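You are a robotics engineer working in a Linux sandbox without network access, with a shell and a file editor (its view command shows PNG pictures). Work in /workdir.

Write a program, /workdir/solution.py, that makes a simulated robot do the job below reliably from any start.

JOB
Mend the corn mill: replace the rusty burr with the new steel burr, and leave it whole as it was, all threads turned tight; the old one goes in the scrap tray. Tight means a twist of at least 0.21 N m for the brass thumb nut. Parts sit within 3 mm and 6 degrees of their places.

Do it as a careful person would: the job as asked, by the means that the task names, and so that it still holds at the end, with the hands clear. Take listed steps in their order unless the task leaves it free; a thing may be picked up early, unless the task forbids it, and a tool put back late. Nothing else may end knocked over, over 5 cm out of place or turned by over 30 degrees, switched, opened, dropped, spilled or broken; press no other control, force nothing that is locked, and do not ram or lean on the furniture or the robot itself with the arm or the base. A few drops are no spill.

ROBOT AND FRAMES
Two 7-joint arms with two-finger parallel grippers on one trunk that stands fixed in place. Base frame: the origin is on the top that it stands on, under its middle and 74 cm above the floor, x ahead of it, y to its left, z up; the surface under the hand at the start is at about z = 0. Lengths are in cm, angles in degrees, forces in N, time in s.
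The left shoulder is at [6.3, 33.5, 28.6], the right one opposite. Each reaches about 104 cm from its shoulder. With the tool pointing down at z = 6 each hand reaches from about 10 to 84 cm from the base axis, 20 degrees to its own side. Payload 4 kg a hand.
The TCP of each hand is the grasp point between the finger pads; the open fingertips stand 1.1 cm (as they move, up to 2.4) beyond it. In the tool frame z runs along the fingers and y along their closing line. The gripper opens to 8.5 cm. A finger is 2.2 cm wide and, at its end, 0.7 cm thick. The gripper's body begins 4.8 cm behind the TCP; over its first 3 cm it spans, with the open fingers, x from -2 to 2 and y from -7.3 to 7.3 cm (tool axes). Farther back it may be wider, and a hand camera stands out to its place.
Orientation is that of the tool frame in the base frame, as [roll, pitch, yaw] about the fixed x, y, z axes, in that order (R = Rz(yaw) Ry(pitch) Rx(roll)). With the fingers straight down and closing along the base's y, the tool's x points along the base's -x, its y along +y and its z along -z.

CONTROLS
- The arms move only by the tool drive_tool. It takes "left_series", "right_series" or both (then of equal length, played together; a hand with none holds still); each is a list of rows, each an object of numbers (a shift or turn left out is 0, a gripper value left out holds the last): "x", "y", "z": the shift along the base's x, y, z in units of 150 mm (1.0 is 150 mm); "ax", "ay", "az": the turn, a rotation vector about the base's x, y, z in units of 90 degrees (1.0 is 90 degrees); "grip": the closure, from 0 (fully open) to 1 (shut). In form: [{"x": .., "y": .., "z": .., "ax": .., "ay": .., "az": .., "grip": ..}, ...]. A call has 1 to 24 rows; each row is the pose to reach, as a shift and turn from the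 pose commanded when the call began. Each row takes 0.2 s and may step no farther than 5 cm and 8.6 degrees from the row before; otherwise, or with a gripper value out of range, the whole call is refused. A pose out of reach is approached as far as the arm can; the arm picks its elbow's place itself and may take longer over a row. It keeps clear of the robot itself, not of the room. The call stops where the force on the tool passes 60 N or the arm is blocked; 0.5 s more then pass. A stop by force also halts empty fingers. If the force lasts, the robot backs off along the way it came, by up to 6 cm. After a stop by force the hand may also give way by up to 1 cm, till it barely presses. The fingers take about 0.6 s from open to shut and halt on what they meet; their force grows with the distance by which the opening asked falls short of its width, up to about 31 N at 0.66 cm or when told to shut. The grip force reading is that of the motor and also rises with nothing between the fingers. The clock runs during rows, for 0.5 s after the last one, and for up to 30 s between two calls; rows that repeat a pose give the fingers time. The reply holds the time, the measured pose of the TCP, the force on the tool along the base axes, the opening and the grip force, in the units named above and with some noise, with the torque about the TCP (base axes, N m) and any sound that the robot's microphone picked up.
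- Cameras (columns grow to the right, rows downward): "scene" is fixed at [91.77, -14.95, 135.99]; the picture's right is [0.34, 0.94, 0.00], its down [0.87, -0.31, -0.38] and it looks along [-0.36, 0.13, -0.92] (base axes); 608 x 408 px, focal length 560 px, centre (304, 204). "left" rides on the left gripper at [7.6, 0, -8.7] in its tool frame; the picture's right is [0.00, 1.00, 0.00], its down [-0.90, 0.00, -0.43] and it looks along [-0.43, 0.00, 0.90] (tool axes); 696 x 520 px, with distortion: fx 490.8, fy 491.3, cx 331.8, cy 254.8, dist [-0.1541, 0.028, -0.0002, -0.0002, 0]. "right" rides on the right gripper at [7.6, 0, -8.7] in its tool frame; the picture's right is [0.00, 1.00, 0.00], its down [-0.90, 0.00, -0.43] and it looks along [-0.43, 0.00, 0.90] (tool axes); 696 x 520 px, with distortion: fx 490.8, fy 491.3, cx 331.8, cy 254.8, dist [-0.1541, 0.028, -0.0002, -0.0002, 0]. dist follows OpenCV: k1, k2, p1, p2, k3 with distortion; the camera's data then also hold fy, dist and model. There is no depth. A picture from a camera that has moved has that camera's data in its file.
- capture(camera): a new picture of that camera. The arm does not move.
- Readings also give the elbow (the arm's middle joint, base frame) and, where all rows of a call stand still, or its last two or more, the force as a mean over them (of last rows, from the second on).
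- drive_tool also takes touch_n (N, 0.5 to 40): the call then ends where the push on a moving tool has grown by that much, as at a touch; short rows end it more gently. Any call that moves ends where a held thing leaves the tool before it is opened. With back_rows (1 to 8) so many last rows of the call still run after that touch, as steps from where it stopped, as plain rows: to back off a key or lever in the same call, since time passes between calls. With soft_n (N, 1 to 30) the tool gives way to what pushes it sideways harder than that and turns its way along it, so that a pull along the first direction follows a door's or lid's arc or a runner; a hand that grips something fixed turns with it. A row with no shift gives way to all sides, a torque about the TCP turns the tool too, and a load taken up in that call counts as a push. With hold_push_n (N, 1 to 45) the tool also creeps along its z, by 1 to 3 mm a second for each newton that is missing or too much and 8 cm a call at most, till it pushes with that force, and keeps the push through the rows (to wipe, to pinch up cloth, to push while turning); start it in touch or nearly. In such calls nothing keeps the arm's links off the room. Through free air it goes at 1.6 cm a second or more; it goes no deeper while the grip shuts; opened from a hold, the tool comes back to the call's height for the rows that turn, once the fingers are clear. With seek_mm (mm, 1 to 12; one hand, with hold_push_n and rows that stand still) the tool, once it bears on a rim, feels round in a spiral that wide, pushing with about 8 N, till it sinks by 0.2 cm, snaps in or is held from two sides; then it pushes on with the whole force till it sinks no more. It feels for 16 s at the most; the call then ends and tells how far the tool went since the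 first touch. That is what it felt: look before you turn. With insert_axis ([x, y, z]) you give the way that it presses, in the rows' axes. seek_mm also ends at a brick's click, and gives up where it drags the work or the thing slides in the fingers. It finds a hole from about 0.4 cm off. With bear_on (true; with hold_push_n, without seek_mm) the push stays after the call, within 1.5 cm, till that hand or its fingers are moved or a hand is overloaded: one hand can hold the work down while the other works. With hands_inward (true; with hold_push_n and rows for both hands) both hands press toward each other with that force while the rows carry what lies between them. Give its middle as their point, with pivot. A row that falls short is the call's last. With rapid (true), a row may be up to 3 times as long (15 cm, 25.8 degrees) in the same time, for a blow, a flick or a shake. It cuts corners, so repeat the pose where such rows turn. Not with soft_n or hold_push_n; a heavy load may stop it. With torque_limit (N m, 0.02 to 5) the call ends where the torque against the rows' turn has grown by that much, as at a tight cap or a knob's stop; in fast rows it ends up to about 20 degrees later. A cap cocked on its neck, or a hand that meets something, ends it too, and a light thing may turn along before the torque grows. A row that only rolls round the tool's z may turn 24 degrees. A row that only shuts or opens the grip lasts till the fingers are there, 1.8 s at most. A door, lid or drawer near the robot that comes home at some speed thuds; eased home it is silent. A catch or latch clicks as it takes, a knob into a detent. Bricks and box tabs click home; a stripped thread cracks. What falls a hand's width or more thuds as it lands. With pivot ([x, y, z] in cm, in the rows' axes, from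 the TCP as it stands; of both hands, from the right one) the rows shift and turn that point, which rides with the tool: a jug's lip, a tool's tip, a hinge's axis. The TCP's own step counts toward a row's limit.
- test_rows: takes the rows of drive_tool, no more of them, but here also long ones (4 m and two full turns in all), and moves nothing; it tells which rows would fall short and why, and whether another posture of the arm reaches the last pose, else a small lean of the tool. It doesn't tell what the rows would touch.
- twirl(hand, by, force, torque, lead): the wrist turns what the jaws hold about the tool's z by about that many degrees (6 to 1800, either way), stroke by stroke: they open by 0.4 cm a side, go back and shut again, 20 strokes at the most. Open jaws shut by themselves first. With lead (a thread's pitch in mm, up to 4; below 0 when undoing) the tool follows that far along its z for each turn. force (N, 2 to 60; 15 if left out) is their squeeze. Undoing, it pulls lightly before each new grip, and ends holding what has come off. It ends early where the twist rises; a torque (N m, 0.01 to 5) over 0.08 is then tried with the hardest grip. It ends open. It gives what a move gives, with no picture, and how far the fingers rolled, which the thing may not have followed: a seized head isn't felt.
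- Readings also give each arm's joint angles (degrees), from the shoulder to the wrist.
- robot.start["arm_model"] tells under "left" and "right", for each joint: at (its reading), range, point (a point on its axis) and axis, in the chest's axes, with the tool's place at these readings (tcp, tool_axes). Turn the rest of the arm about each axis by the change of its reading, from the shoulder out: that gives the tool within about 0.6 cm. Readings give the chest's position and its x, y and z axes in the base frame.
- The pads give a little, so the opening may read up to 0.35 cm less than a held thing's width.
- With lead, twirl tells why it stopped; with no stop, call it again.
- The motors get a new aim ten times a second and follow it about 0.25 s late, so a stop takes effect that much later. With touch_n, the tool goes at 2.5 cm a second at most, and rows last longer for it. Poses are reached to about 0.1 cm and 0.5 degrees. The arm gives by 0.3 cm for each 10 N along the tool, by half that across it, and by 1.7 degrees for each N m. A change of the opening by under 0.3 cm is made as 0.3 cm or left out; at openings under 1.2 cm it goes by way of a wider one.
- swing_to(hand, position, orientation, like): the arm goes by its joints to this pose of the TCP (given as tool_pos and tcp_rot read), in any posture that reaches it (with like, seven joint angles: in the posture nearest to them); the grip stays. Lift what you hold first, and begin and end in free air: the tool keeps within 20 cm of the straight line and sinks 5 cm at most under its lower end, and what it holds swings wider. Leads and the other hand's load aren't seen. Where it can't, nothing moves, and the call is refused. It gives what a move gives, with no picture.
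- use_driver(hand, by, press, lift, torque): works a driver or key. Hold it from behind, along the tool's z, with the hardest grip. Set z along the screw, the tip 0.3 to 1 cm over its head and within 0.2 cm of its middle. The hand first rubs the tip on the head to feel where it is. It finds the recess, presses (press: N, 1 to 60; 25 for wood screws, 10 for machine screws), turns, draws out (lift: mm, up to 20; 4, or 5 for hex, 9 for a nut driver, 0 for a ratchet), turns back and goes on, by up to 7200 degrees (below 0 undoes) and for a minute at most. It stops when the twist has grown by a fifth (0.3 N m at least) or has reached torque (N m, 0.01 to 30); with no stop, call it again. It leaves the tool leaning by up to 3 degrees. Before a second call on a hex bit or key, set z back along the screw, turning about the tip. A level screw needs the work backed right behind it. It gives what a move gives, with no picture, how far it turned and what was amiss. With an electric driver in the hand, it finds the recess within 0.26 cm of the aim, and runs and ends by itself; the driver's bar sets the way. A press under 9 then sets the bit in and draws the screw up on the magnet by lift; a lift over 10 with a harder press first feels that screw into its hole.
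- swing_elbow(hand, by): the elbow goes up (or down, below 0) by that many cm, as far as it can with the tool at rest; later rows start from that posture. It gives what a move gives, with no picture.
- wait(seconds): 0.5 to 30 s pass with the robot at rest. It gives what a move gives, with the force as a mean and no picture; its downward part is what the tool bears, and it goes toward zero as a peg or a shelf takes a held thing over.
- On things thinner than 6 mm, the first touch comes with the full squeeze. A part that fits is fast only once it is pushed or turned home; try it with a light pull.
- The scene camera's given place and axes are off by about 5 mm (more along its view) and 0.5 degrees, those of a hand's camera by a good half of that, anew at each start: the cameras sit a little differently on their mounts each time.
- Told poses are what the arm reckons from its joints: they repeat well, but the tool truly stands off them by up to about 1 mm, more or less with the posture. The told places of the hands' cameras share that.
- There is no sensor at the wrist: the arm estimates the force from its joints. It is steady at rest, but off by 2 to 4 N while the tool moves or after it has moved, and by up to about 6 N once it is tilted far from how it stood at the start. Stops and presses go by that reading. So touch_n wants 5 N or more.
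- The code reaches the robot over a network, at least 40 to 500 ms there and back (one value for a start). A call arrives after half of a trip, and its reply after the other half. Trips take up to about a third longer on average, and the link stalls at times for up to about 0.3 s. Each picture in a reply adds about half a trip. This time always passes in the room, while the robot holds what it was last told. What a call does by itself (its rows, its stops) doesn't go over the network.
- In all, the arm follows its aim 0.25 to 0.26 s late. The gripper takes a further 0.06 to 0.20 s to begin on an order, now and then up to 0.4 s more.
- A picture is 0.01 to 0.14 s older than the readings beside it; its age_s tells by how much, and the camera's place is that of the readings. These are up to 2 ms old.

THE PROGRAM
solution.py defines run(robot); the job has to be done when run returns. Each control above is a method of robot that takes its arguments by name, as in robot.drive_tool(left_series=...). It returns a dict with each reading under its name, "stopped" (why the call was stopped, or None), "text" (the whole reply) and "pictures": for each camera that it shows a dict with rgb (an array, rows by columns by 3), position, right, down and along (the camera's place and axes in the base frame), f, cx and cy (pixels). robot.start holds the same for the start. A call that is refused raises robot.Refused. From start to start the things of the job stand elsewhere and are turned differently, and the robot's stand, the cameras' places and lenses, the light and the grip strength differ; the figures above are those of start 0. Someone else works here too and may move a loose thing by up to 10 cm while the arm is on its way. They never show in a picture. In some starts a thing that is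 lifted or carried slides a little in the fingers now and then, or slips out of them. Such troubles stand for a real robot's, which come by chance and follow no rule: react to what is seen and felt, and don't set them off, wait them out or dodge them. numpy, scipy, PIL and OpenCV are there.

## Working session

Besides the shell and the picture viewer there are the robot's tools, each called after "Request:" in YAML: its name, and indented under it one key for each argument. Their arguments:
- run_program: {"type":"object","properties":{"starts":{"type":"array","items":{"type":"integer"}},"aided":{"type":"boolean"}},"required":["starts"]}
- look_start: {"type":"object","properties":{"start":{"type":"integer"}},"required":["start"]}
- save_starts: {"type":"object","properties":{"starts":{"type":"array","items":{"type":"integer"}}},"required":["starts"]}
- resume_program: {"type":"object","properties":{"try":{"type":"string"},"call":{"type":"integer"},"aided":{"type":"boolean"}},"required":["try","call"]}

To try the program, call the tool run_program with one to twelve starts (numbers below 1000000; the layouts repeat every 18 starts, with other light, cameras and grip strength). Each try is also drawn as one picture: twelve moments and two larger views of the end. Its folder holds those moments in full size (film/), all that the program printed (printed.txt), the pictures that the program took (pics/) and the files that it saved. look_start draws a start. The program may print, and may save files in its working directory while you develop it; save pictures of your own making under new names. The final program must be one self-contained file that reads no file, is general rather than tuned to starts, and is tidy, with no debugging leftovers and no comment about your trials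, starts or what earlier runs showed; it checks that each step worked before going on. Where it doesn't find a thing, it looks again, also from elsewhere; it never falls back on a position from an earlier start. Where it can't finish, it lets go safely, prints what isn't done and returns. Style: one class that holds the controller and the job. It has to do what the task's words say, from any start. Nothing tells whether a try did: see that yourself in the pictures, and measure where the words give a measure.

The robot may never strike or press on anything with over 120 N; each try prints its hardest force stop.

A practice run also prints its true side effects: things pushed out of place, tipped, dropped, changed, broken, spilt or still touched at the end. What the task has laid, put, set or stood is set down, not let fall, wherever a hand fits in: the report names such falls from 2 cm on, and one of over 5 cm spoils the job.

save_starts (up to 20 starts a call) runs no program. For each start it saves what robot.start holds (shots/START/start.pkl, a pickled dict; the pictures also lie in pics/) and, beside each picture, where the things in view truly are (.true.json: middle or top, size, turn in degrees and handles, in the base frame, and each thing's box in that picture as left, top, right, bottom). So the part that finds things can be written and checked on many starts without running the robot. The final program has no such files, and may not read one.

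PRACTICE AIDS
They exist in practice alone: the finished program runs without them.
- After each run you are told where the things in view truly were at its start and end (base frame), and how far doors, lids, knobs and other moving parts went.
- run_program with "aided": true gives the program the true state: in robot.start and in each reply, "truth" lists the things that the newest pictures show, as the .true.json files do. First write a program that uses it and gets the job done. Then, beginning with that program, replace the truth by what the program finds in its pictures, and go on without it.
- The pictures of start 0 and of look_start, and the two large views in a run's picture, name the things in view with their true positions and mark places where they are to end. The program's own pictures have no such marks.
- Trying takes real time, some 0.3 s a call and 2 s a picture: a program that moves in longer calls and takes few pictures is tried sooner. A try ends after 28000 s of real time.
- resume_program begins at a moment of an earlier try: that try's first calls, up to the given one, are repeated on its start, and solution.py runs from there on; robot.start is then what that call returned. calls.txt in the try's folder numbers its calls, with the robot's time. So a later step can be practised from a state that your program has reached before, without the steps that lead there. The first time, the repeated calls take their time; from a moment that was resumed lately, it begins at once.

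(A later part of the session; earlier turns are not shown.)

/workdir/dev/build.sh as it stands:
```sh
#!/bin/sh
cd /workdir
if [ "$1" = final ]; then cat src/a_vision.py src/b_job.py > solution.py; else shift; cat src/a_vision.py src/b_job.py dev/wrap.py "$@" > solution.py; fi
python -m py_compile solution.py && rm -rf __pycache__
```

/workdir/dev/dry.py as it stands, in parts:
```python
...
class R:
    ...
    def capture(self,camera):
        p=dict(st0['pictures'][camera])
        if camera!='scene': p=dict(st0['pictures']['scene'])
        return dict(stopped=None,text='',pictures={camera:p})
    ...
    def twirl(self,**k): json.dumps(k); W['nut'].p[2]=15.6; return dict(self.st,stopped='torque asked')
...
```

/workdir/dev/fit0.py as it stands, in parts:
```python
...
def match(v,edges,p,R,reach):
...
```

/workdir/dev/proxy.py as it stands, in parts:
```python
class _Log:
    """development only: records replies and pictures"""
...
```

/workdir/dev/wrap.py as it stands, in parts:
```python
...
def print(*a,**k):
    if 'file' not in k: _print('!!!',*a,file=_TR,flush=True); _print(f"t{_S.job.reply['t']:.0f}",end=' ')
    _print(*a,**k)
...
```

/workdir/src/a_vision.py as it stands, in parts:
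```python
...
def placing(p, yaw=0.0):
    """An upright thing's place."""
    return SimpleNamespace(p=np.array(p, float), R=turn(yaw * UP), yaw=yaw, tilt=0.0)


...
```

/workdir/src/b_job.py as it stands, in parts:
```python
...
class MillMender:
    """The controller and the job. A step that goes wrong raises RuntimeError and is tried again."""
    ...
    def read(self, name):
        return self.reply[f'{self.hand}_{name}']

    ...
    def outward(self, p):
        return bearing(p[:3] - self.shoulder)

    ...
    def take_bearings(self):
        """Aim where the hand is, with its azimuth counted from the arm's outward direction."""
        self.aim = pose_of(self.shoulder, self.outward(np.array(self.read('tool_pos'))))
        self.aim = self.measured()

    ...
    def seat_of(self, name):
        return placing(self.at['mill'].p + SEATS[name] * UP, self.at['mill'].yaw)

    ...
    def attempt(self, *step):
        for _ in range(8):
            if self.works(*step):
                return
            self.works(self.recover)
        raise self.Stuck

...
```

View /workdir/runs/033_start309/film.png

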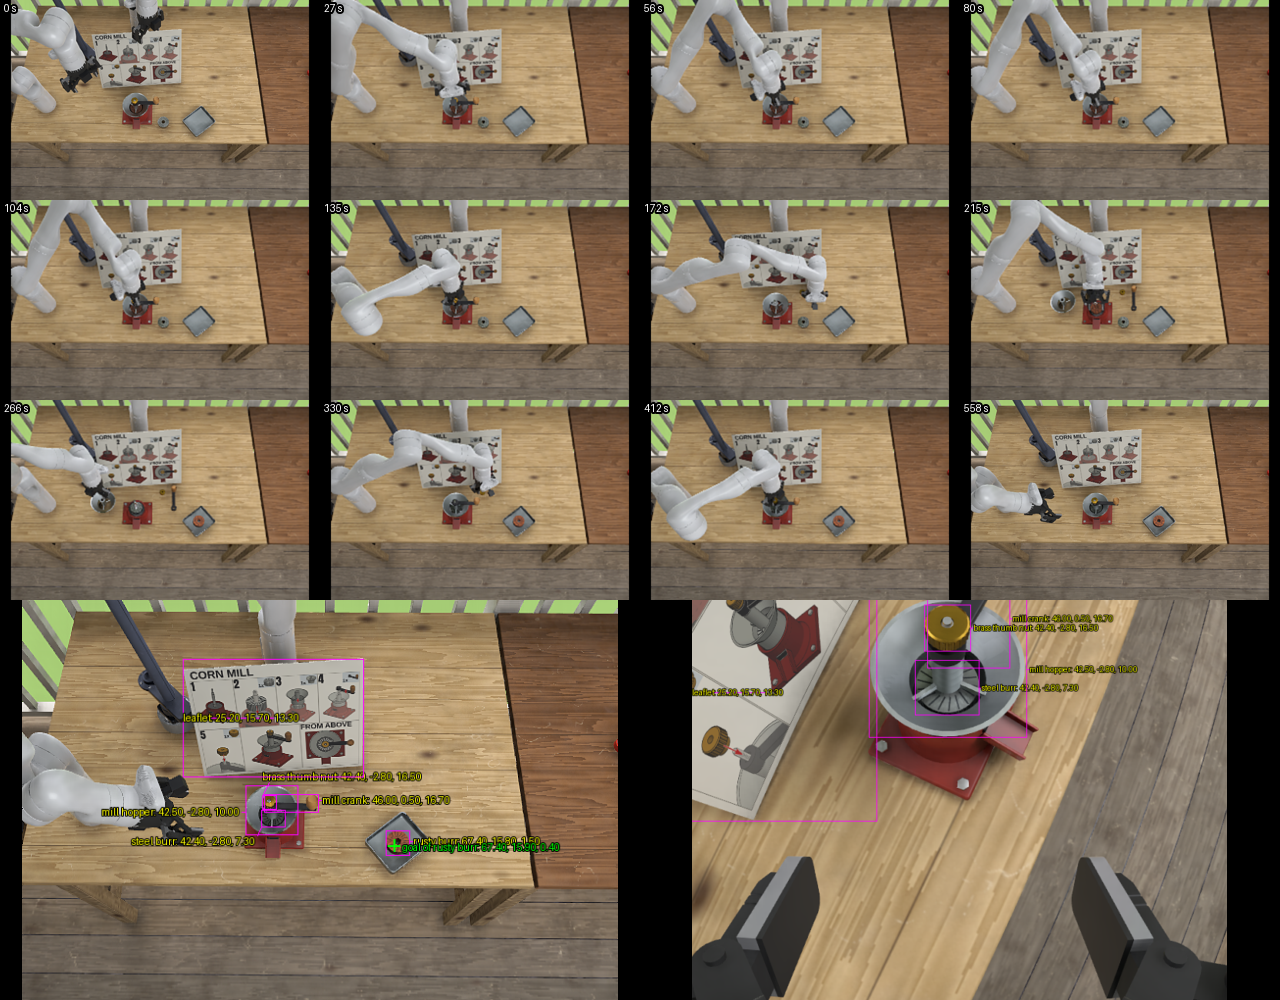

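View /workdir/runs/033_start307/film.png

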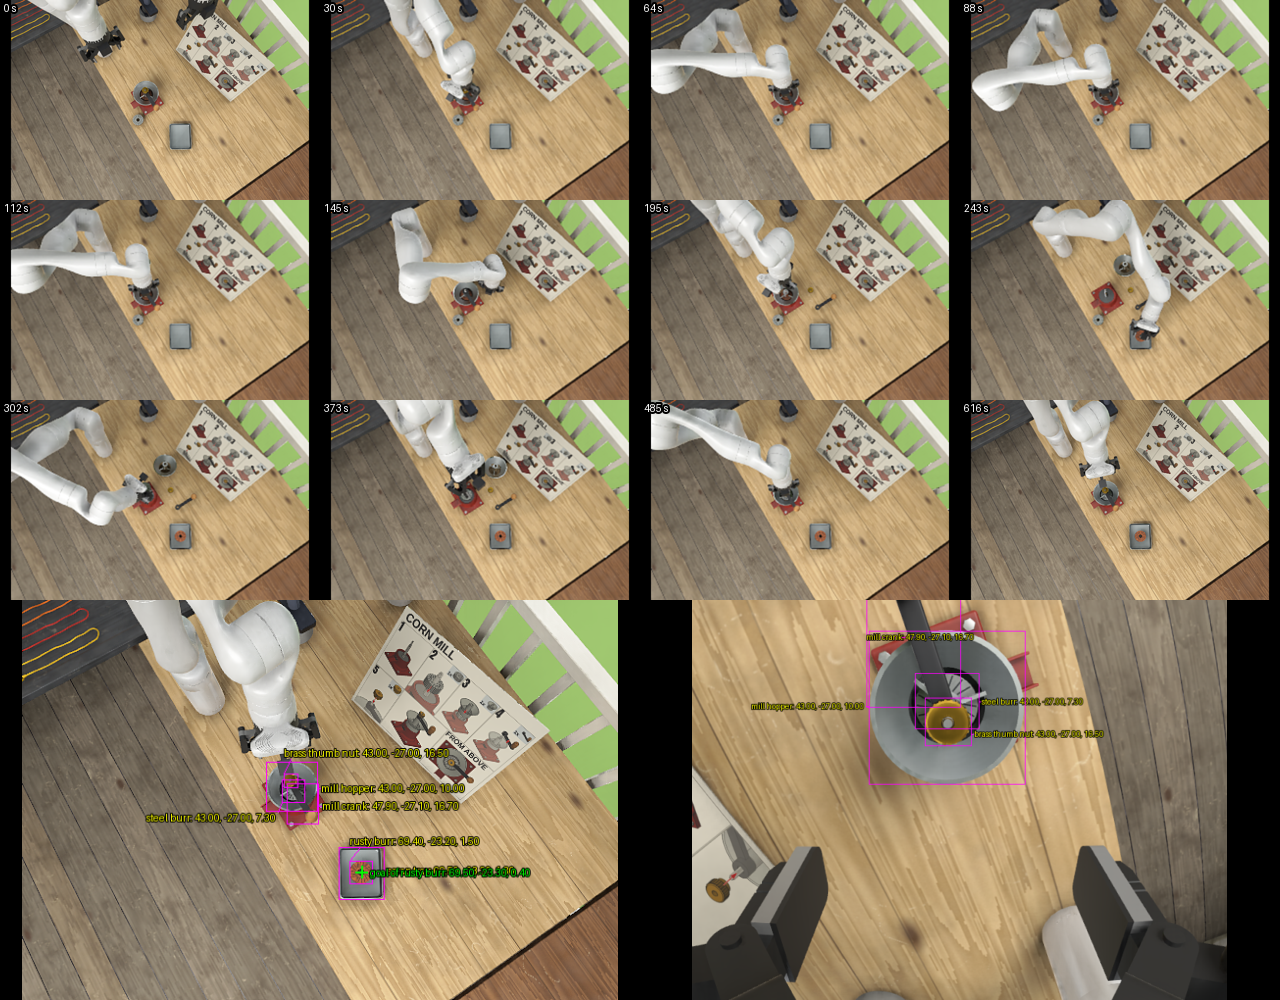

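```bash
cd /workdir && sed -n 225,290p runs/033_start309/calls.txt; tail -22 runs/033_start308/calls.txt; ls dev; cat dev/wrap.py
```

```text
225 369.2 s drive_tool
226 374.1 s drive_tool
227 375.6 s drive_tool
228 380.9 s drive_tool
229 382.0 s drive_tool
230 386.8 s drive_tool
231 388.1 s drive_tool
232 392.8 s drive_tool
233 394.9 s drive_tool
234 399.7 s drive_tool
235 401.1 s drive_tool
236 405.9 s drive_tool
237 407.0 s drive_tool
238 412.1 s drive_tool
239 413.4 s drive_tool
240 419.1 s drive_tool
241 420.7 s drive_tool
242 426.1 s drive_tool
243 427.2 s drive_tool
244 431.9 s drive_tool
245 433.9 s drive_tool
246 435.1 s drive_tool
247 435.3 s test_rows
248 440.8 s drive_tool
249 442.1 s drive_tool
250 442.4 s capture
251 444.0 s drive_tool
252 444.2 s capture
253 445.5 s drive_tool
254 447.0 s drive_tool
255 501.0 s twirl
256 503.2 s twirl
257 505.4 s twirl
258 507.6 s twirl
259 509.9 s twirl
260 512.1 s twirl
261 514.4 s twirl
262 515.6 s drive_tool
263 516.8 s drive_tool
264 517.9 s drive_tool
265 518.1 s test_rows
266 519.4 s drive_tool
267 519.7 s capture
268 521.5 s drive_tool
269 521.8 s capture
270 523.0 s drive_tool
271 524.6 s drive_tool
272 537.8 s twirl
273 549.7 s twirl
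274 550.8 s drive_tool
275 551.0 s capture
276 551.6 s test_rows
277 553.3 s drive_tool
278 553.6 s capture
279 554.3 s capture
280 555.2 s test_rows
281 557.5 s drive_tool
282 557.7 s capture
263 444.8 s drive_tool
264 446.0 s drive_tool
265 447.1 s drive_tool
266 447.4 s test_rows
267 452.9 s drive_tool
268 454.3 s drive_tool
269 454.5 s capture
270 456.8 s drive_tool
271 457.0 s capture
272 458.3 s drive_tool
273 459.9 s drive_tool
274 490.9 s twirl
275 502.8 s twirl
276 504.6 s drive_tool
277 504.9 s capture
278 505.5 s test_rows
279 507.8 s drive_tool
280 508.1 s capture
281 508.9 s capture
282 509.7 s test_rows
283 511.5 s drive_tool
284 511.7 s capture
base.py
build.sh
cal.pkl
cal2.pkl
cast.pkl
crop.py
dims.pkl
dims.py
dims2.py
dims3.py
dry.py
e1.py
e2.py
e3.py
e4.py
e5.py
e6.py
e8.py
e9.py
fit0.py
log.py
mont.py
mot.py
pics.py
proxy.py
q1.py
q2.py
q3.py
q4.py
q5.py
q6.py
q7.py
q8.py
start1.pkl
t_226.py
t_226b.py
t_blob.py
t_cast.py
t_cast2.py
t_cast3.py
t_cradle.py
t_end.py
t_fall.py
t_glare.py
t_h.py
t_hand.py
t_hg.py
t_hspin.py
t_hy.py
t_k.py
t_lab.py
t_leaf.py
t_leaf2.py
t_leaf3.py
t_leaf3.sh
t_lies.py
t_lies2.py
t_lm.py
t_mount.py
t_pinch.py
t_px.py
t_re.py
t_scene.py
t_slips.py
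t_spots.py
t_survey.py
tags.py
tr.sh
vis.py
vt.py
wrap.py
x_askew.py
x_crank.py
x_drop.py
x_fall.py
x_mix.py
x_nut.py
x_regroup.py
x_torque.py


# ======== development only: log of calls, pictures and fits ========
import pickle as _pk, time as _tm, sys as _sys
_N={'nut':'brass thumb nut','crank':'mill crank','hopper':'mill hopper','rusty burr':'rusty burr','steel burr':'steel burr','tray':'scrap','leaflet':'leaflet','mill':'mill hopper'}
def _true(truth,name):
    T={t['name']:t for t in truth or []}
    if _N[name] not in T: return None
    t=T[_N[name]]; yaw=t['yaw']
    if name=='tray': return placing(np.array(t['top'])*[1,1,0],yaw)
    c=np.array(t['centre'],float)
    if name=='leaflet': return placing(c*[1,1,0]-9.65*unit(yaw+90),yaw)
    if name=='mill': return placing(c*[1,1,0],yaw)
    if name=='crank':
        s=np.radians(t['tilt']); c=c-(4.9*np.cos(s)+2.7*np.sin(s))*unit(yaw)-[0,0,2.7*np.cos(s)-4.9*np.sin(s)]
    else: c[2]-={'nut':0.9,'hopper':3.85}.get(name,1.1)
    a=placing(c,yaw); a.tilt=t['tilt']; return a
_TR=open('trace.txt','w'); _S=SimpleNamespace(job=None,truth=None)
def _say(*a): print(*a,file=_TR,flush=True)
def _stack():
    f=_sys._getframe(2); o=[]; name=''
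    while f:
        if f.f_locals.get('self') is _S.job and f.f_code.co_name not in('call','attempt','works','run','<genexpr>','<listcomp>','look'):
            o.append(f.f_code.co_name); name=name or (f.f_locals.get('name') if f.f_code.co_name not in('use',) else '') or ''
        f=f.f_back
    return '.'.join(o[::-1])+(':'+name.replace(' ','_') if name else '')
def _r(v,n=2): return ' '.join(f'{x:.{n}f}' for x in v)
class _Log:
    def __init__(self, robot):
        self._r=robot; self.Refused,self.start,self._n,self._f=robot.Refused,robot.start,0,open('log.pkl','wb')
        self._rec('start',{},robot.start,'start')
    def _rec(self,name,k,rep,tag):
        pics={c:dict(p,rgb=cv2.imencode('.png',np.ascontiguousarray(p['rgb']),[cv2.IMWRITE_PNG_COMPRESSION,1])[1].tobytes()) for c,p in rep.get('pictures',{}).items()}
        if pics: _S.truth=rep.get('truth')
        _pk.dump(dict(n=self._n,name=name,args=k,tag=tag,cpu=_tm.process_time(),wall=_tm.time(),rep=dict(rep,pictures=pics),mount=None if _S.job is None else _S.job.mount),self._f); self._f.flush()
    def __getattr__(self,name):
        def f(**k):
            tag=_stack()
            try: rep=getattr(self._r,name)(**k)
            except self.Refused as e:
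                _say(self._n,tag,name,'REFUSED',e); raise
            if name!='test_rows': self._n+=1
            self._rec(name,k,rep,tag); h=_S.job.hand or 'right'
            if name=='test_rows':
                if 'every row' not in rep['text']: _say('    test',tag,rep['text'][:200])
            elif 't' in rep:
                e=rep[h+'_tcp_rot']; extra=[x for x in rep['text'][rep['text'].find('chest axes'):].split('\n')[1:] if not x.startswith('stopped')]
                _say(f"{self._n} t{rep['t']:.0f} {tag} {'' if name=='drive_tool' else name} [{_r(rep[h+'_tool_pos'])} | {e[2]:.0f} {-e[1]:.1f} {wrap(e[0]-180):.1f}] F{_r(rep[h+'_force'],0)} Mz{rep[h+'_moment'][2]} w{rep[h+'_gripper_width']} J{_r(rep[h+'_joint angles'],0)} e{rep[h+'_elbow'][2]:.0f} {(rep['stopped'] or '')[:110]} {extra or ''}")
            else: _say(self._n,'PIC',tag)
            return rep
        return f
_plausible=plausible
_MID={'nut':(0,0,0.9),'crank':(4.9,0,2.7),'hopper':(0,0,3.85),'steel burr':(0,0,1.1),'rusty burr':(0,0,1.1)}
def plausible(fit):
    L=_sys._getframe(1).f_locals; name=L.get('name') if _sys._getframe(1).f_code.co_name in('note','glimpse','confirm') else _S.job.held or 'mill'
    if not getattr(fit,'said',0):
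        fit.said=1; t=_true(_S.truth,name); per=SHAPES[name].period; e=fit.p-t.p if t else 0
        if t and name in _MID and max(t.tilt,fit.tilt)>15: e=fit.p+fit.R@_MID[name]-[x['centre'] for x in _S.truth if x['name']==_N[name]][0]
        _say(f"      fit {name} [{_r(fit.p)}] yaw {fit.yaw:.1f} tilt {fit.tilt:.1f} e{fit.edges:.2f} c{fit.colours:.2f}"+('' if _plausible(fit) else ' NO')+(f" ERR {_r(e)} yaw {wrap(fit.yaw-t.yaw,per) if per else 0:.1f} true tilt {t.tilt}" if t else '')+(' mount '+_r(fit.x[6:]) if hasattr(fit,'x') and fit.x[6:].any() else ''))
    return _plausible(fit)
_print=print
def print(*a,**k):
    if 'file' not in k: _print('!!!',*a,file=_TR,flush=True); _print(f"t{_S.job.reply['t']:.0f}",end=' ')
    _print(*a,**k)
_choose=MillMender.spot_for
def _choose2(self,name):
    new=name not in self.spots; at=_choose(self,name)
    if new: _say('   SPOT',name,_r(at.p,0),round(at.yaw))
    return at
MillMender.spot_for=_choose2
def _after(job): pass
def run(robot):
    _S.job=J=MillMender(_Log(robot)); J.run(); _after(J); print(f'cpu {_tm.process_time():.0f}')
```

```bash
cd /workdir && cat dev/x_torque.py; cp solution.py dev/final_033.py
cat > solution.py <<'E'
import numpy as np
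def run(robot):
    def nut(tag):
        r = robot.capture(camera='right')
        print(tag, [(t['name'], t['centre'], t['yaw']) for t in r.get('truth', []) if 'nut' in t['name'] or 'crank' in t['name']])
    def show(r):
        print(r['t'], r['right_tool_pos'], r['right_tcp_rot'], 'J', r['right_joint angles'], 'elbow', r['right_elbow'], 'F', r['right_force'], 'M', r['right_moment'], 'w', r['right_gripper_width'])
        print('   STOP', r['stopped']); print('   ', r['text'][r['text'].find('chest axes'):].split('\n')[1:])
    show(robot.start)
    for twist in (0.35, 0.35, 0.35):
        show(robot.twirl(hand='right', by=540, force=20, torque=twist, lead=1.25))
        nut('nut')
E
```

```text
def _after(J):
    """experiment: how far does the nut go on at higher twists, and when does it strip"""
    try:
        J.reach_for_nut(J.stroke @ [0.3, 0.7])
        def state(tag):
            J.call('capture', camera=J.hand); t=[t for t in _S.truth if 'nut' in t['name']][0]; c=[t for t in _S.truth if 'crank' in t['name']]
            print(tag, t['yaw'], t['centre'][2], c and c[0]['yaw'], (J.reply['stopped'] or '')[:60], J.reply['text'][J.reply['text'].find('chest axes'):].split('\n')[1:][-3:])
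        state('before')
        for tq in (0.45, 0.6, 0.8, 1.1):
            J.call('twirl', hand=J.hand, by=180, force=20, torque=tq, lead=1.25); J.take_bearings(); state(tq)
        J.move(raised(J.aim, 7))
    except Exception as e: print('experiment failed', repr(e))
```

Request:
resume_program:
  try: "033_start309"
  call: 254
  aided: true

```text
start 309: the program ran to its end; ended at 505 s after 6 calls; force stops 0; side effects: none; picture: runs/034_start309/film.png
truly, at the start (base frame, cm): steel burr middle [55.3, 2.9, 1.1], turned -92.0 degrees; mill hopper middle [42.4, -2.8, 10.0], turned 45.0 degrees; mill crank middle [45.9, 0.6, 16.7], turned 45.0 degrees; brass thumb nut middle [42.4, -2.8, 16.5], turned 45.0 degrees; rusty burr middle [42.4, -2.8, 7.3], turned 45.0 degrees; scrap top [67.4, 15.9, 0.4], turned 83.0 degrees; leaflet middle [25.2, 15.7, 13.3], turned 50.0 degrees
truly, at the end (base frame, cm): steel burr middle [42.4, -2.8, 7.3], turned -75.0 degrees; mill hopper middle [42.5, -2.8, 10.0], turned 45.0 degrees; mill crank middle [46.0, 0.5, 16.7], turned 43.0 degrees; brass thumb nut middle [42.4, -2.8, 16.5], turned 92.0 degrees; rusty burr middle [67.4, 15.8, 1.5], turned 100.0 degrees; scrap top [67.4, 15.9, 0.4], turned 83.0 degrees; leaflet middle [25.2, 15.7, 13.3], turned 50.0 degrees; scrap tray middle [67.4, 15.9, 1.3], turned 83.0 degrees
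447.0 [42.4, -2.75, 18.52] [-179.9, 0.1, 100.3] J [60.3, 30.9, 31.8, 92.5, -17.7, 61.8, 76.6] elbow [17.4, -14.29, 64.5] F [-1.7, -1.3, 1.6] M [0.06, -0.29, -0.08] w 4.29
   STOP None
    []
479.9 [42.43, -2.83, 18.4] [179.9, -0.1, -40.5] J [69.2, 34.3, 47.2, 93.1, -27.1, 64.7, -55.6] elbow [15.3, -10.71, 63.09] F [-0.8, 0.2, 0.8] M [-0.05, -0.13, -0.08] w 4.64
   STOP the twist at the wrist rose to the torque asked for
    ['fingers rolled: 355.0', 'strokes: 4', 'stopped: the twist at the wrist rose to the torque asked for']
nut [('mill crank', [46.0, 0.5, 16.7], 43.0), ('brass thumb nut', [42.4, -2.8, 16.5], 93.0)]
492.2 [42.45, -2.86, 18.36] [180.0, -0.1, -43.1] J [69.1, 34.3, 47.1, 93.2, -27.1, 64.6, -58.2] elbow [15.3, -10.71, 63.09] F [-0.6, 0.6, 1.4] M [-0.13, -0.08, 0.09] w 4.52
   STOP the twist at the wrist rose to the torque asked for
    ['fingers rolled: 1.0', 'strokes: 2', 'stopped: the twist at the wrist rose to the torque asked for']
nut [('mill crank', [46.0, 0.5, 16.7], 43.0), ('brass thumb nut', [42.4, -2.8, 16.5], 92.0)]
504.4 [42.46, -2.89, 18.35] [180.0, -0.1, -44.4] J [68.9, 34.2, 46.7, 93.2, -26.8, 64.4, -59.7] elbow [15.3, -10.8, 63.11] F [-0.4, -0.9, 1.1] M [0.15, -0.07, 0.13] w 4.52
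   STOP the twist at the wrist rose to the torque asked for
    ['fingers rolled: 1.0', 'strokes: 2', 'stopped: the twist at the wrist rose to the torque asked for']
nut [('mill crank', [46.0, 0.5, 16.7], 43.0), ('brass thumb nut', [42.4, -2.8, 16.5], 92.0)]
```

Request:
resume_program:
  try: "033_start309"
  call: 255
  aided: true

```text
start 309: the program ran to its end; ended at 509 s after 6 calls; force stops 0; side effects: none; picture: runs/035_start309/film.png
truly, at the start (base frame, cm): steel burr middle [55.3, 2.9, 1.1], turned -92.0 degrees; mill hopper middle [42.4, -2.8, 10.0], turned 45.0 degrees; mill crank middle [45.9, 0.6, 16.7], turned 45.0 degrees; brass thumb nut middle [42.4, -2.8, 16.5], turned 45.0 degrees; rusty burr middle [42.4, -2.8, 7.3], turned 45.0 degrees; scrap top [67.4, 15.9, 0.4], turned 83.0 degrees; leaflet middle [25.2, 15.7, 13.3], turned 50.0 degrees
truly, at the end (base frame, cm): steel burr middle [42.4, -2.8, 7.3], turned -75.0 degrees; mill hopper middle [42.5, -2.8, 10.0], turned 45.0 degrees; mill crank middle [46.0, 0.5, 16.7], turned 43.0 degrees; brass thumb nut middle [42.4, -2.8, 16.5], turned 92.0 degrees; rusty burr middle [67.4, 15.8, 1.5], turned 100.0 degrees; scrap top [67.4, 15.9, 0.4], turned 83.0 degrees; leaflet middle [25.2, 15.7, 13.3], turned 50.0 degrees; scrap tray middle [67.4, 15.9, 1.3], turned 83.0 degrees
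501.0 [40.62, -0.72, 17.79] [-179.9, -0.6, 106.6] J [62.6, 31.1, 30.9, 93.5, -18.5, 60.4, 80.5] elbow [16.7, -13.71, 64.41] F [-2.0, 0.0, 1.6] M [0.09, -0.29, 0.0] w 0.0
   STOP the grip shut on nothing
    ['fingers rolled: 510.0', 'strokes: 5', 'stopped: the grip shut on nothing']
503.2 [40.62, -0.72, 17.79] [-179.9, -0.6, 106.6] J [62.6, 31.1, 30.9, 93.5, -18.5, 60.4, 80.5] elbow [16.7, -13.71, 64.41] F [-2.0, -0.1, 1.6] M [0.09, -0.3, 0.01] w 0.0
   STOP the jaws are shut, and hold nothing
    ['fingers rolled: 0.0', 'strokes: 0', 'stopped: the jaws are shut, and hold nothing']
nut [('mill crank', [46.0, 0.5, 16.7], 43.0), ('brass thumb nut', [42.4, -2.8, 16.5], 92.0)]
505.8 [40.62, -0.72, 17.79] [-179.9, -0.6, 106.6] J [62.6, 31.1, 30.9, 93.5, -18.5, 60.4, 80.5] elbow [16.7, -13.71, 64.41] F [-2.0, -0.1, 1.5] M [0.1, -0.3, 0.0] w 0.0
   STOP the jaws are shut, and hold nothing
    ['fingers rolled: 0.0', 'strokes: 0', 'stopped: the jaws are shut, and hold nothing']
nut [('mill crank', [46.0, 0.5, 16.7], 43.0), ('brass thumb nut', [42.4, -2.8, 16.5], 92.0)]
508.4 [40.61, -0.72, 17.79] [-179.9, -0.6, 106.6] J [62.6, 31.1, 30.9, 93.5, -18.5, 60.4, 80.5] elbow [16.7, -13.71, 64.41] F [-1.9, -0.2, 1.5] M [0.11, -0.29, 0.01] w 0.0
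   STOP the jaws are shut, and hold nothing
    ['fingers rolled: 0.0', 'strokes: 0', 'stopped: the jaws are shut, and hold nothing']
nut [('mill crank', [46.0, 0.5, 16.7], 43.0), ('brass thumb nut', [42.4, -2.8, 16.5], 92.0)]
```

```bash
cd /workdir && cp dev/final_033.py solution.py && python - <<'E'
import glob,re,numpy as np
rows=[]
for f in sorted(glob.glob('runs/*/trace.txt')):
    L=open(f).read().split('\n'); ref=None; out=[]
    for l in L:
        m=re.match(r'\d+ t\d+ (\S+) (\S*) ?\[([-\d. ]+) \|',l)
        if not m: continue
        p=np.array(m.group(3).split(),float)
        if m.group(2)=='twirl' and 'tighten' in m.group(1):
            out.append((round(float(np.linalg.norm((p-ref)[:2])),2), round(p[2]-ref[2],2), 'T' if 'torque asked' in l else l[l.rfind(' e'):][:60]))
        else: ref=p
    if out: rows.append((f,out))
print(len(rows))
d=[max(o[0] for o in out) for f,out in rows]
print(np.percentile(d,[50,90,99,100]))
for f,out in rows:
    if max(o[0] for o in out)>0.2 or len(out)!=2 or any(o[2]!='T' for o in out): print(f,out)
E
grep -n "def tighten_nut" -A 16 src/b_job.py
```

```text
81
[0.1  0.19 0.26 0.34]
runs/010_start0/trace.txt [(0.23, np.float64(-0.08), 'T'), (0.24, np.float64(-0.1), 'T')]
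runs/010_start6/trace.txt [(0.18, np.float64(-0.06), 'T'), (0.22, np.float64(-0.08), 'T')]
runs/018_start70/trace.txt [(0.32, np.float64(-0.11), 'T'), (0.34, np.float64(-0.13), 'T')]
runs/024_start105/trace.txt [(0.04, np.float64(-0.19), " e64  ['fingers rolled: 540.0', 'strokes: 4']"), (0.04, np.float64(-0.33), " e64  ['fingers rolled: 540.0', 'strokes: 5']"), (0.08, np.float64(-0.38), 'T'), (0.06, np.float64(-0.38), 'T')]
runs/026_start124/trace.txt [(0.23, np.float64(-0.07), 'T'), (0.18, np.float64(-0.11), 'T')]
runs/032_start214/trace.txt [(0.17, np.float64(-0.21), 'T'), (0.21, np.float64(-0.27), 'T')]
1031:    def tighten_nut(self):
1032-        """Twirl the nut till it bears the twist twice over."""
1033-        self.reach_for_nut(self.stroke @ [0.3, 0.7])
1034-        tight = 0
1035-        for twist in TWISTS:
1036-            reply = self.call('twirl', hand=self.hand, by=540, force=20, torque=twist, lead=10 * LEAD)
1037-            self.take_bearings()
1038-            tight = tight + 1 if 'torque asked' in (reply['stopped'] or '') else 0
1039-            if tight == 2:
1040-                break
1041-        self.move(raised(self.aim, 7))
1042-        if tight < 2 or self.confirm('nut', 1).p[2] > SEATS['nut']:
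1043-            raise RuntimeError('the nut is not tight on its seat')
1044-
1045-    def inspect(self):
1046-        """See that the old burr is still in the tray and the mill whole, and end with the hand high up."""
1047-        self.mislaid.add('tray')
```

```bash
cd /workdir && cat > solution.py <<'E'
import numpy as np, time
def run(robot):
    def show(r):
        print(r['t'], r['right_tool_pos'], r['right_tcp_rot'], 'J', r['right_joint angles'], 'F', r['right_force'], 'w', r['right_gripper_width'], r['text'][r['text'].find('chest axes'):].split('\n')[1:])
    pause = np.random.default_rng().uniform(0, 0.6); time.sleep(pause); print('pause', round(pause, 3))
    show(robot.twirl(hand='right', by=540, force=20, torque=0.35, lead=1.25))
E
```

```text
(no output)
```

Request:
resume_program:
  try: "033_start309"
  call: 254

```text
start 309: the program ran to its end; ended at 480 s after 1 calls; force stops 0; side effects: none; picture: runs/036_start309/film.png
truly, at the start (base frame, cm): steel burr middle [55.3, 2.9, 1.1], turned -92.0 degrees; mill hopper middle [42.4, -2.8, 10.0], turned 45.0 degrees; mill crank middle [45.9, 0.6, 16.7], turned 45.0 degrees; brass thumb nut middle [42.4, -2.8, 16.5], turned 45.0 degrees; rusty burr middle [42.4, -2.8, 7.3], turned 45.0 degrees; scrap top [67.4, 15.9, 0.4], turned 83.0 degrees; leaflet middle [25.2, 15.7, 13.3], turned 50.0 degrees
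truly, at the end (base frame, cm): steel burr middle [42.4, -2.8, 7.3], turned -75.0 degrees; mill hopper middle [42.5, -2.8, 10.0], turned 45.0 degrees; mill crank middle [46.0, 0.5, 16.7], turned 43.0 degrees; brass thumb nut middle [42.4, -2.8, 16.5], turned 93.0 degrees; rusty burr middle [67.4, 15.8, 1.5], turned 100.0 degrees; scrap top [67.4, 15.9, 0.4], turned 83.0 degrees; leaflet middle [25.2, 15.7, 13.3], turned 50.0 degrees; scrap tray middle [67.4, 15.9, 1.3], turned 83.0 degrees
pause 0.361
480.4 [42.41, -2.82, 18.37] [-180.0, 0.1, -42.8] J [69.4, 34.5, 47.7, 93.2, -27.7, 64.8, -57.4] F [-0.9, -1.0, 1.2] w 4.64 ['fingers rolled: 356.0', 'strokes: 4', 'stopped: the twist at the wrist rose to the torque asked for']
```

Request:
resume_program:
  try: "033_start309"
  call: 254

```text
start 309: the program ran to its end; ended at 478 s after 1 calls; force stops 0; side effects: none; picture: runs/037_start309/film.png
truly, at the start (base frame, cm): steel burr middle [55.3, 2.9, 1.1], turned -92.0 degrees; mill hopper middle [42.4, -2.8, 10.0], turned 45.0 degrees; mill crank middle [45.9, 0.6, 16.7], turned 45.0 degrees; brass thumb nut middle [42.4, -2.8, 16.5], turned 45.0 degrees; rusty burr middle [42.4, -2.8, 7.3], turned 45.0 degrees; scrap top [67.4, 15.9, 0.4], turned 83.0 degrees; leaflet middle [25.2, 15.7, 13.3], turned 50.0 degrees
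truly, at the end (base frame, cm): steel burr middle [42.4, -2.8, 7.3], turned -75.0 degrees; mill hopper middle [42.5, -2.8, 10.0], turned 45.0 degrees; mill crank middle [46.0, 0.5, 16.7], turned 43.0 degrees; brass thumb nut middle [42.4, -2.8, 16.5], turned 96.0 degrees; rusty burr middle [67.4, 15.8, 1.5], turned 100.0 degrees; scrap top [67.4, 15.9, 0.4], turned 83.0 degrees; leaflet middle [25.2, 15.7, 13.3], turned 50.0 degrees; scrap tray middle [67.4, 15.9, 1.3], turned 83.0 degrees
pause 0.05
478.1 [42.43, -2.81, 18.37] [179.9, 0.1, -18.5] J [66.3, 33.0, 42.2, 92.9, -24.1, 63.6, -36.3] F [-1.3, -0.3, 0.2] w 4.61 ['fingers rolled: 334.0', 'strokes: 4', 'stopped: the twist at the wrist rose to the torque asked for']
```

Request:
resume_program:
  try: "033_start309"
  call: 254

```text
start 309: the program ran to its end; ended at 479 s after 1 calls; force stops 0; side effects: none; picture: runs/038_start309/film.png
truly, at the start (base frame, cm): steel burr middle [55.3, 2.9, 1.1], turned -92.0 degrees; mill hopper middle [42.4, -2.8, 10.0], turned 45.0 degrees; mill crank middle [45.9, 0.6, 16.7], turned 45.0 degrees; brass thumb nut middle [42.4, -2.8, 16.5], turned 45.0 degrees; rusty burr middle [42.4, -2.8, 7.3], turned 45.0 degrees; scrap top [67.4, 15.9, 0.4], turned 83.0 degrees; leaflet middle [25.2, 15.7, 13.3], turned 50.0 degrees
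truly, at the end (base frame, cm): steel burr middle [42.4, -2.8, 7.3], turned -75.0 degrees; mill hopper middle [42.5, -2.8, 10.0], turned 45.0 degrees; mill crank middle [46.0, 0.5, 16.7], turned 43.0 degrees; brass thumb nut middle [42.4, -2.8, 16.5], turned 96.0 degrees; rusty burr middle [67.4, 15.8, 1.5], turned 100.0 degrees; scrap top [67.4, 15.9, 0.4], turned 83.0 degrees; leaflet middle [25.2, 15.7, 13.3], turned 50.0 degrees; scrap tray middle [67.4, 15.9, 1.3], turned 83.0 degrees
pause 0.522
478.9 [42.39, -2.8, 18.36] [-180.0, 0.2, -18.4] J [66.1, 32.9, 41.9, 93.0, -24.2, 63.5, -36.1] F [-0.9, 1.3, 0.6] w 4.61 ['fingers rolled: 335.0', 'strokes: 4', 'stopped: the twist at the wrist rose to the torque asked for']
```

Request:
resume_program:
  try: "033_start309"
  call: 254

```text
start 309: the program ran to its end; ended at 479 s after 1 calls; force stops 0; side effects: none; picture: runs/039_start309/film.png
truly, at the start (base frame, cm): steel burr middle [55.3, 2.9, 1.1], turned -92.0 degrees; mill hopper middle [42.4, -2.8, 10.0], turned 45.0 degrees; mill crank middle [45.9, 0.6, 16.7], turned 45.0 degrees; brass thumb nut middle [42.4, -2.8, 16.5], turned 45.0 degrees; rusty burr middle [42.4, -2.8, 7.3], turned 45.0 degrees; scrap top [67.4, 15.9, 0.4], turned 83.0 degrees; leaflet middle [25.2, 15.7, 13.3], turned 50.0 degrees
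truly, at the end (base frame, cm): steel burr middle [42.4, -2.8, 7.3], turned -75.0 degrees; mill hopper middle [42.5, -2.8, 10.0], turned 45.0 degrees; mill crank middle [46.0, 0.5, 16.7], turned 43.0 degrees; brass thumb nut middle [42.4, -2.8, 16.5], turned 96.0 degrees; rusty burr middle [67.4, 15.8, 1.5], turned 100.0 degrees; scrap top [67.4, 15.9, 0.4], turned 83.0 degrees; leaflet middle [25.2, 15.7, 13.3], turned 50.0 degrees; scrap tray middle [67.4, 15.9, 1.3], turned 83.0 degrees
pause 0.546
479.1 [42.4, -2.8, 18.35] [179.9, 0.0, -20.8] J [66.7, 33.2, 42.8, 93.0, -24.4, 63.6, -38.4] F [-1.3, 0.5, 2.2] w 4.61 ['fingers rolled: 335.0', 'strokes: 4', 'stopped: the twist at the wrist rose to the torque asked for']
```

```bash
cd /workdir && cp dev/final_033.py solution.py
```

```text
(no output)
```

```bash
cd /workdir && python - <<'E'
p='src/b_job.py'; s=open(p).read()
old='''            self.take_bearings()
            tight = tight + 1'''
new='''            self.take_bearings()
            if np.linalg.norm((self.aim[:3] - self.at['mill'].p)[:2]) > 0.6:
                raise RuntimeError('the hand has wandered off the nut')
            tight = tight + 1'''
if new not in s:
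    assert s.count(old)==1
    open(p,'w').write(s.replace(old,new))
E
diff src_033/b_job.py src/b_job.py; diff src_033/a_vision.py src/a_vision.py
cat > dev/x_wander.py <<'E'

def run(robot):
    """experiment: carry on from the moment at which the twirl has left the hand beside the nut"""
    _S.job = J = MillMender(_Log(robot))
    J.hand, J.shoulder = 'right', np.array([6.3, -33.5, 28.6]); J.take_bearings()
    J.at['mill'] = placing((42.4, -2.78, 0), 45)
    for name in ('nut', 'crank', 'hopper', 'steel burr'): J.at[name] = J.seat_of(name)
    J.stroke = J.outward(J.at['mill'].p) + np.array([-125, 125])
    first, reach = [True], J.reach_for_nut
    J.reach_for_nut = lambda a: first.pop() if first else reach(a)
    J.attempt(J.tighten_nut); print('tightened')
E
sh dev/build.sh dev dev/x_wander.py
```

```text
1037a1038,1039
>             if np.linalg.norm((self.aim[:3] - self.at['mill'].p)[:2]) > 0.6:
>                 raise RuntimeError('the hand has wandered off the nut')
```

Request:
resume_program:
  try: "033_start309"
  call: 255
  aided: true

```text
start 309: the program ran to its end; ended at 538 s after 14 calls; force stops 0; side effects: none; picture: runs/040_start309/film.png
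truly, at the start (base frame, cm): steel burr middle [55.3, 2.9, 1.1], turned -92.0 degrees; mill hopper middle [42.4, -2.8, 10.0], turned 45.0 degrees; mill crank middle [45.9, 0.6, 16.7], turned 45.0 degrees; brass thumb nut middle [42.4, -2.8, 16.5], turned 45.0 degrees; rusty burr middle [42.4, -2.8, 7.3], turned 45.0 degrees; scrap top [67.4, 15.9, 0.4], turned 83.0 degrees; leaflet middle [25.2, 15.7, 13.3], turned 50.0 degrees
truly, at the end (base frame, cm): steel burr middle [42.4, -2.8, 7.3], turned -75.0 degrees; mill hopper middle [42.5, -2.8, 10.0], turned 45.0 degrees; mill crank middle [46.0, 0.5, 16.7], turned 43.0 degrees; brass thumb nut middle [42.4, -2.8, 16.5], turned 92.0 degrees; rusty burr middle [67.4, 15.8, 1.5], turned 100.0 degrees; scrap top [67.4, 15.9, 0.4], turned 83.0 degrees; leaflet middle [25.2, 15.7, 13.3], turned 50.0 degrees; scrap tray middle [67.4, 15.9, 1.3], turned 83.0 degrees
t503 Trouble: the hand has wandered off the nut
t538 tightened
```

```bash
cd /workdir && sh dev/build.sh final && cp -r src src_041 && cp solution.py dev/final_041.py && grep -c "truth\|_Log\|open(" solution.py; awk 'length>120' solution.py | wc -l
```

```text
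0
0
```

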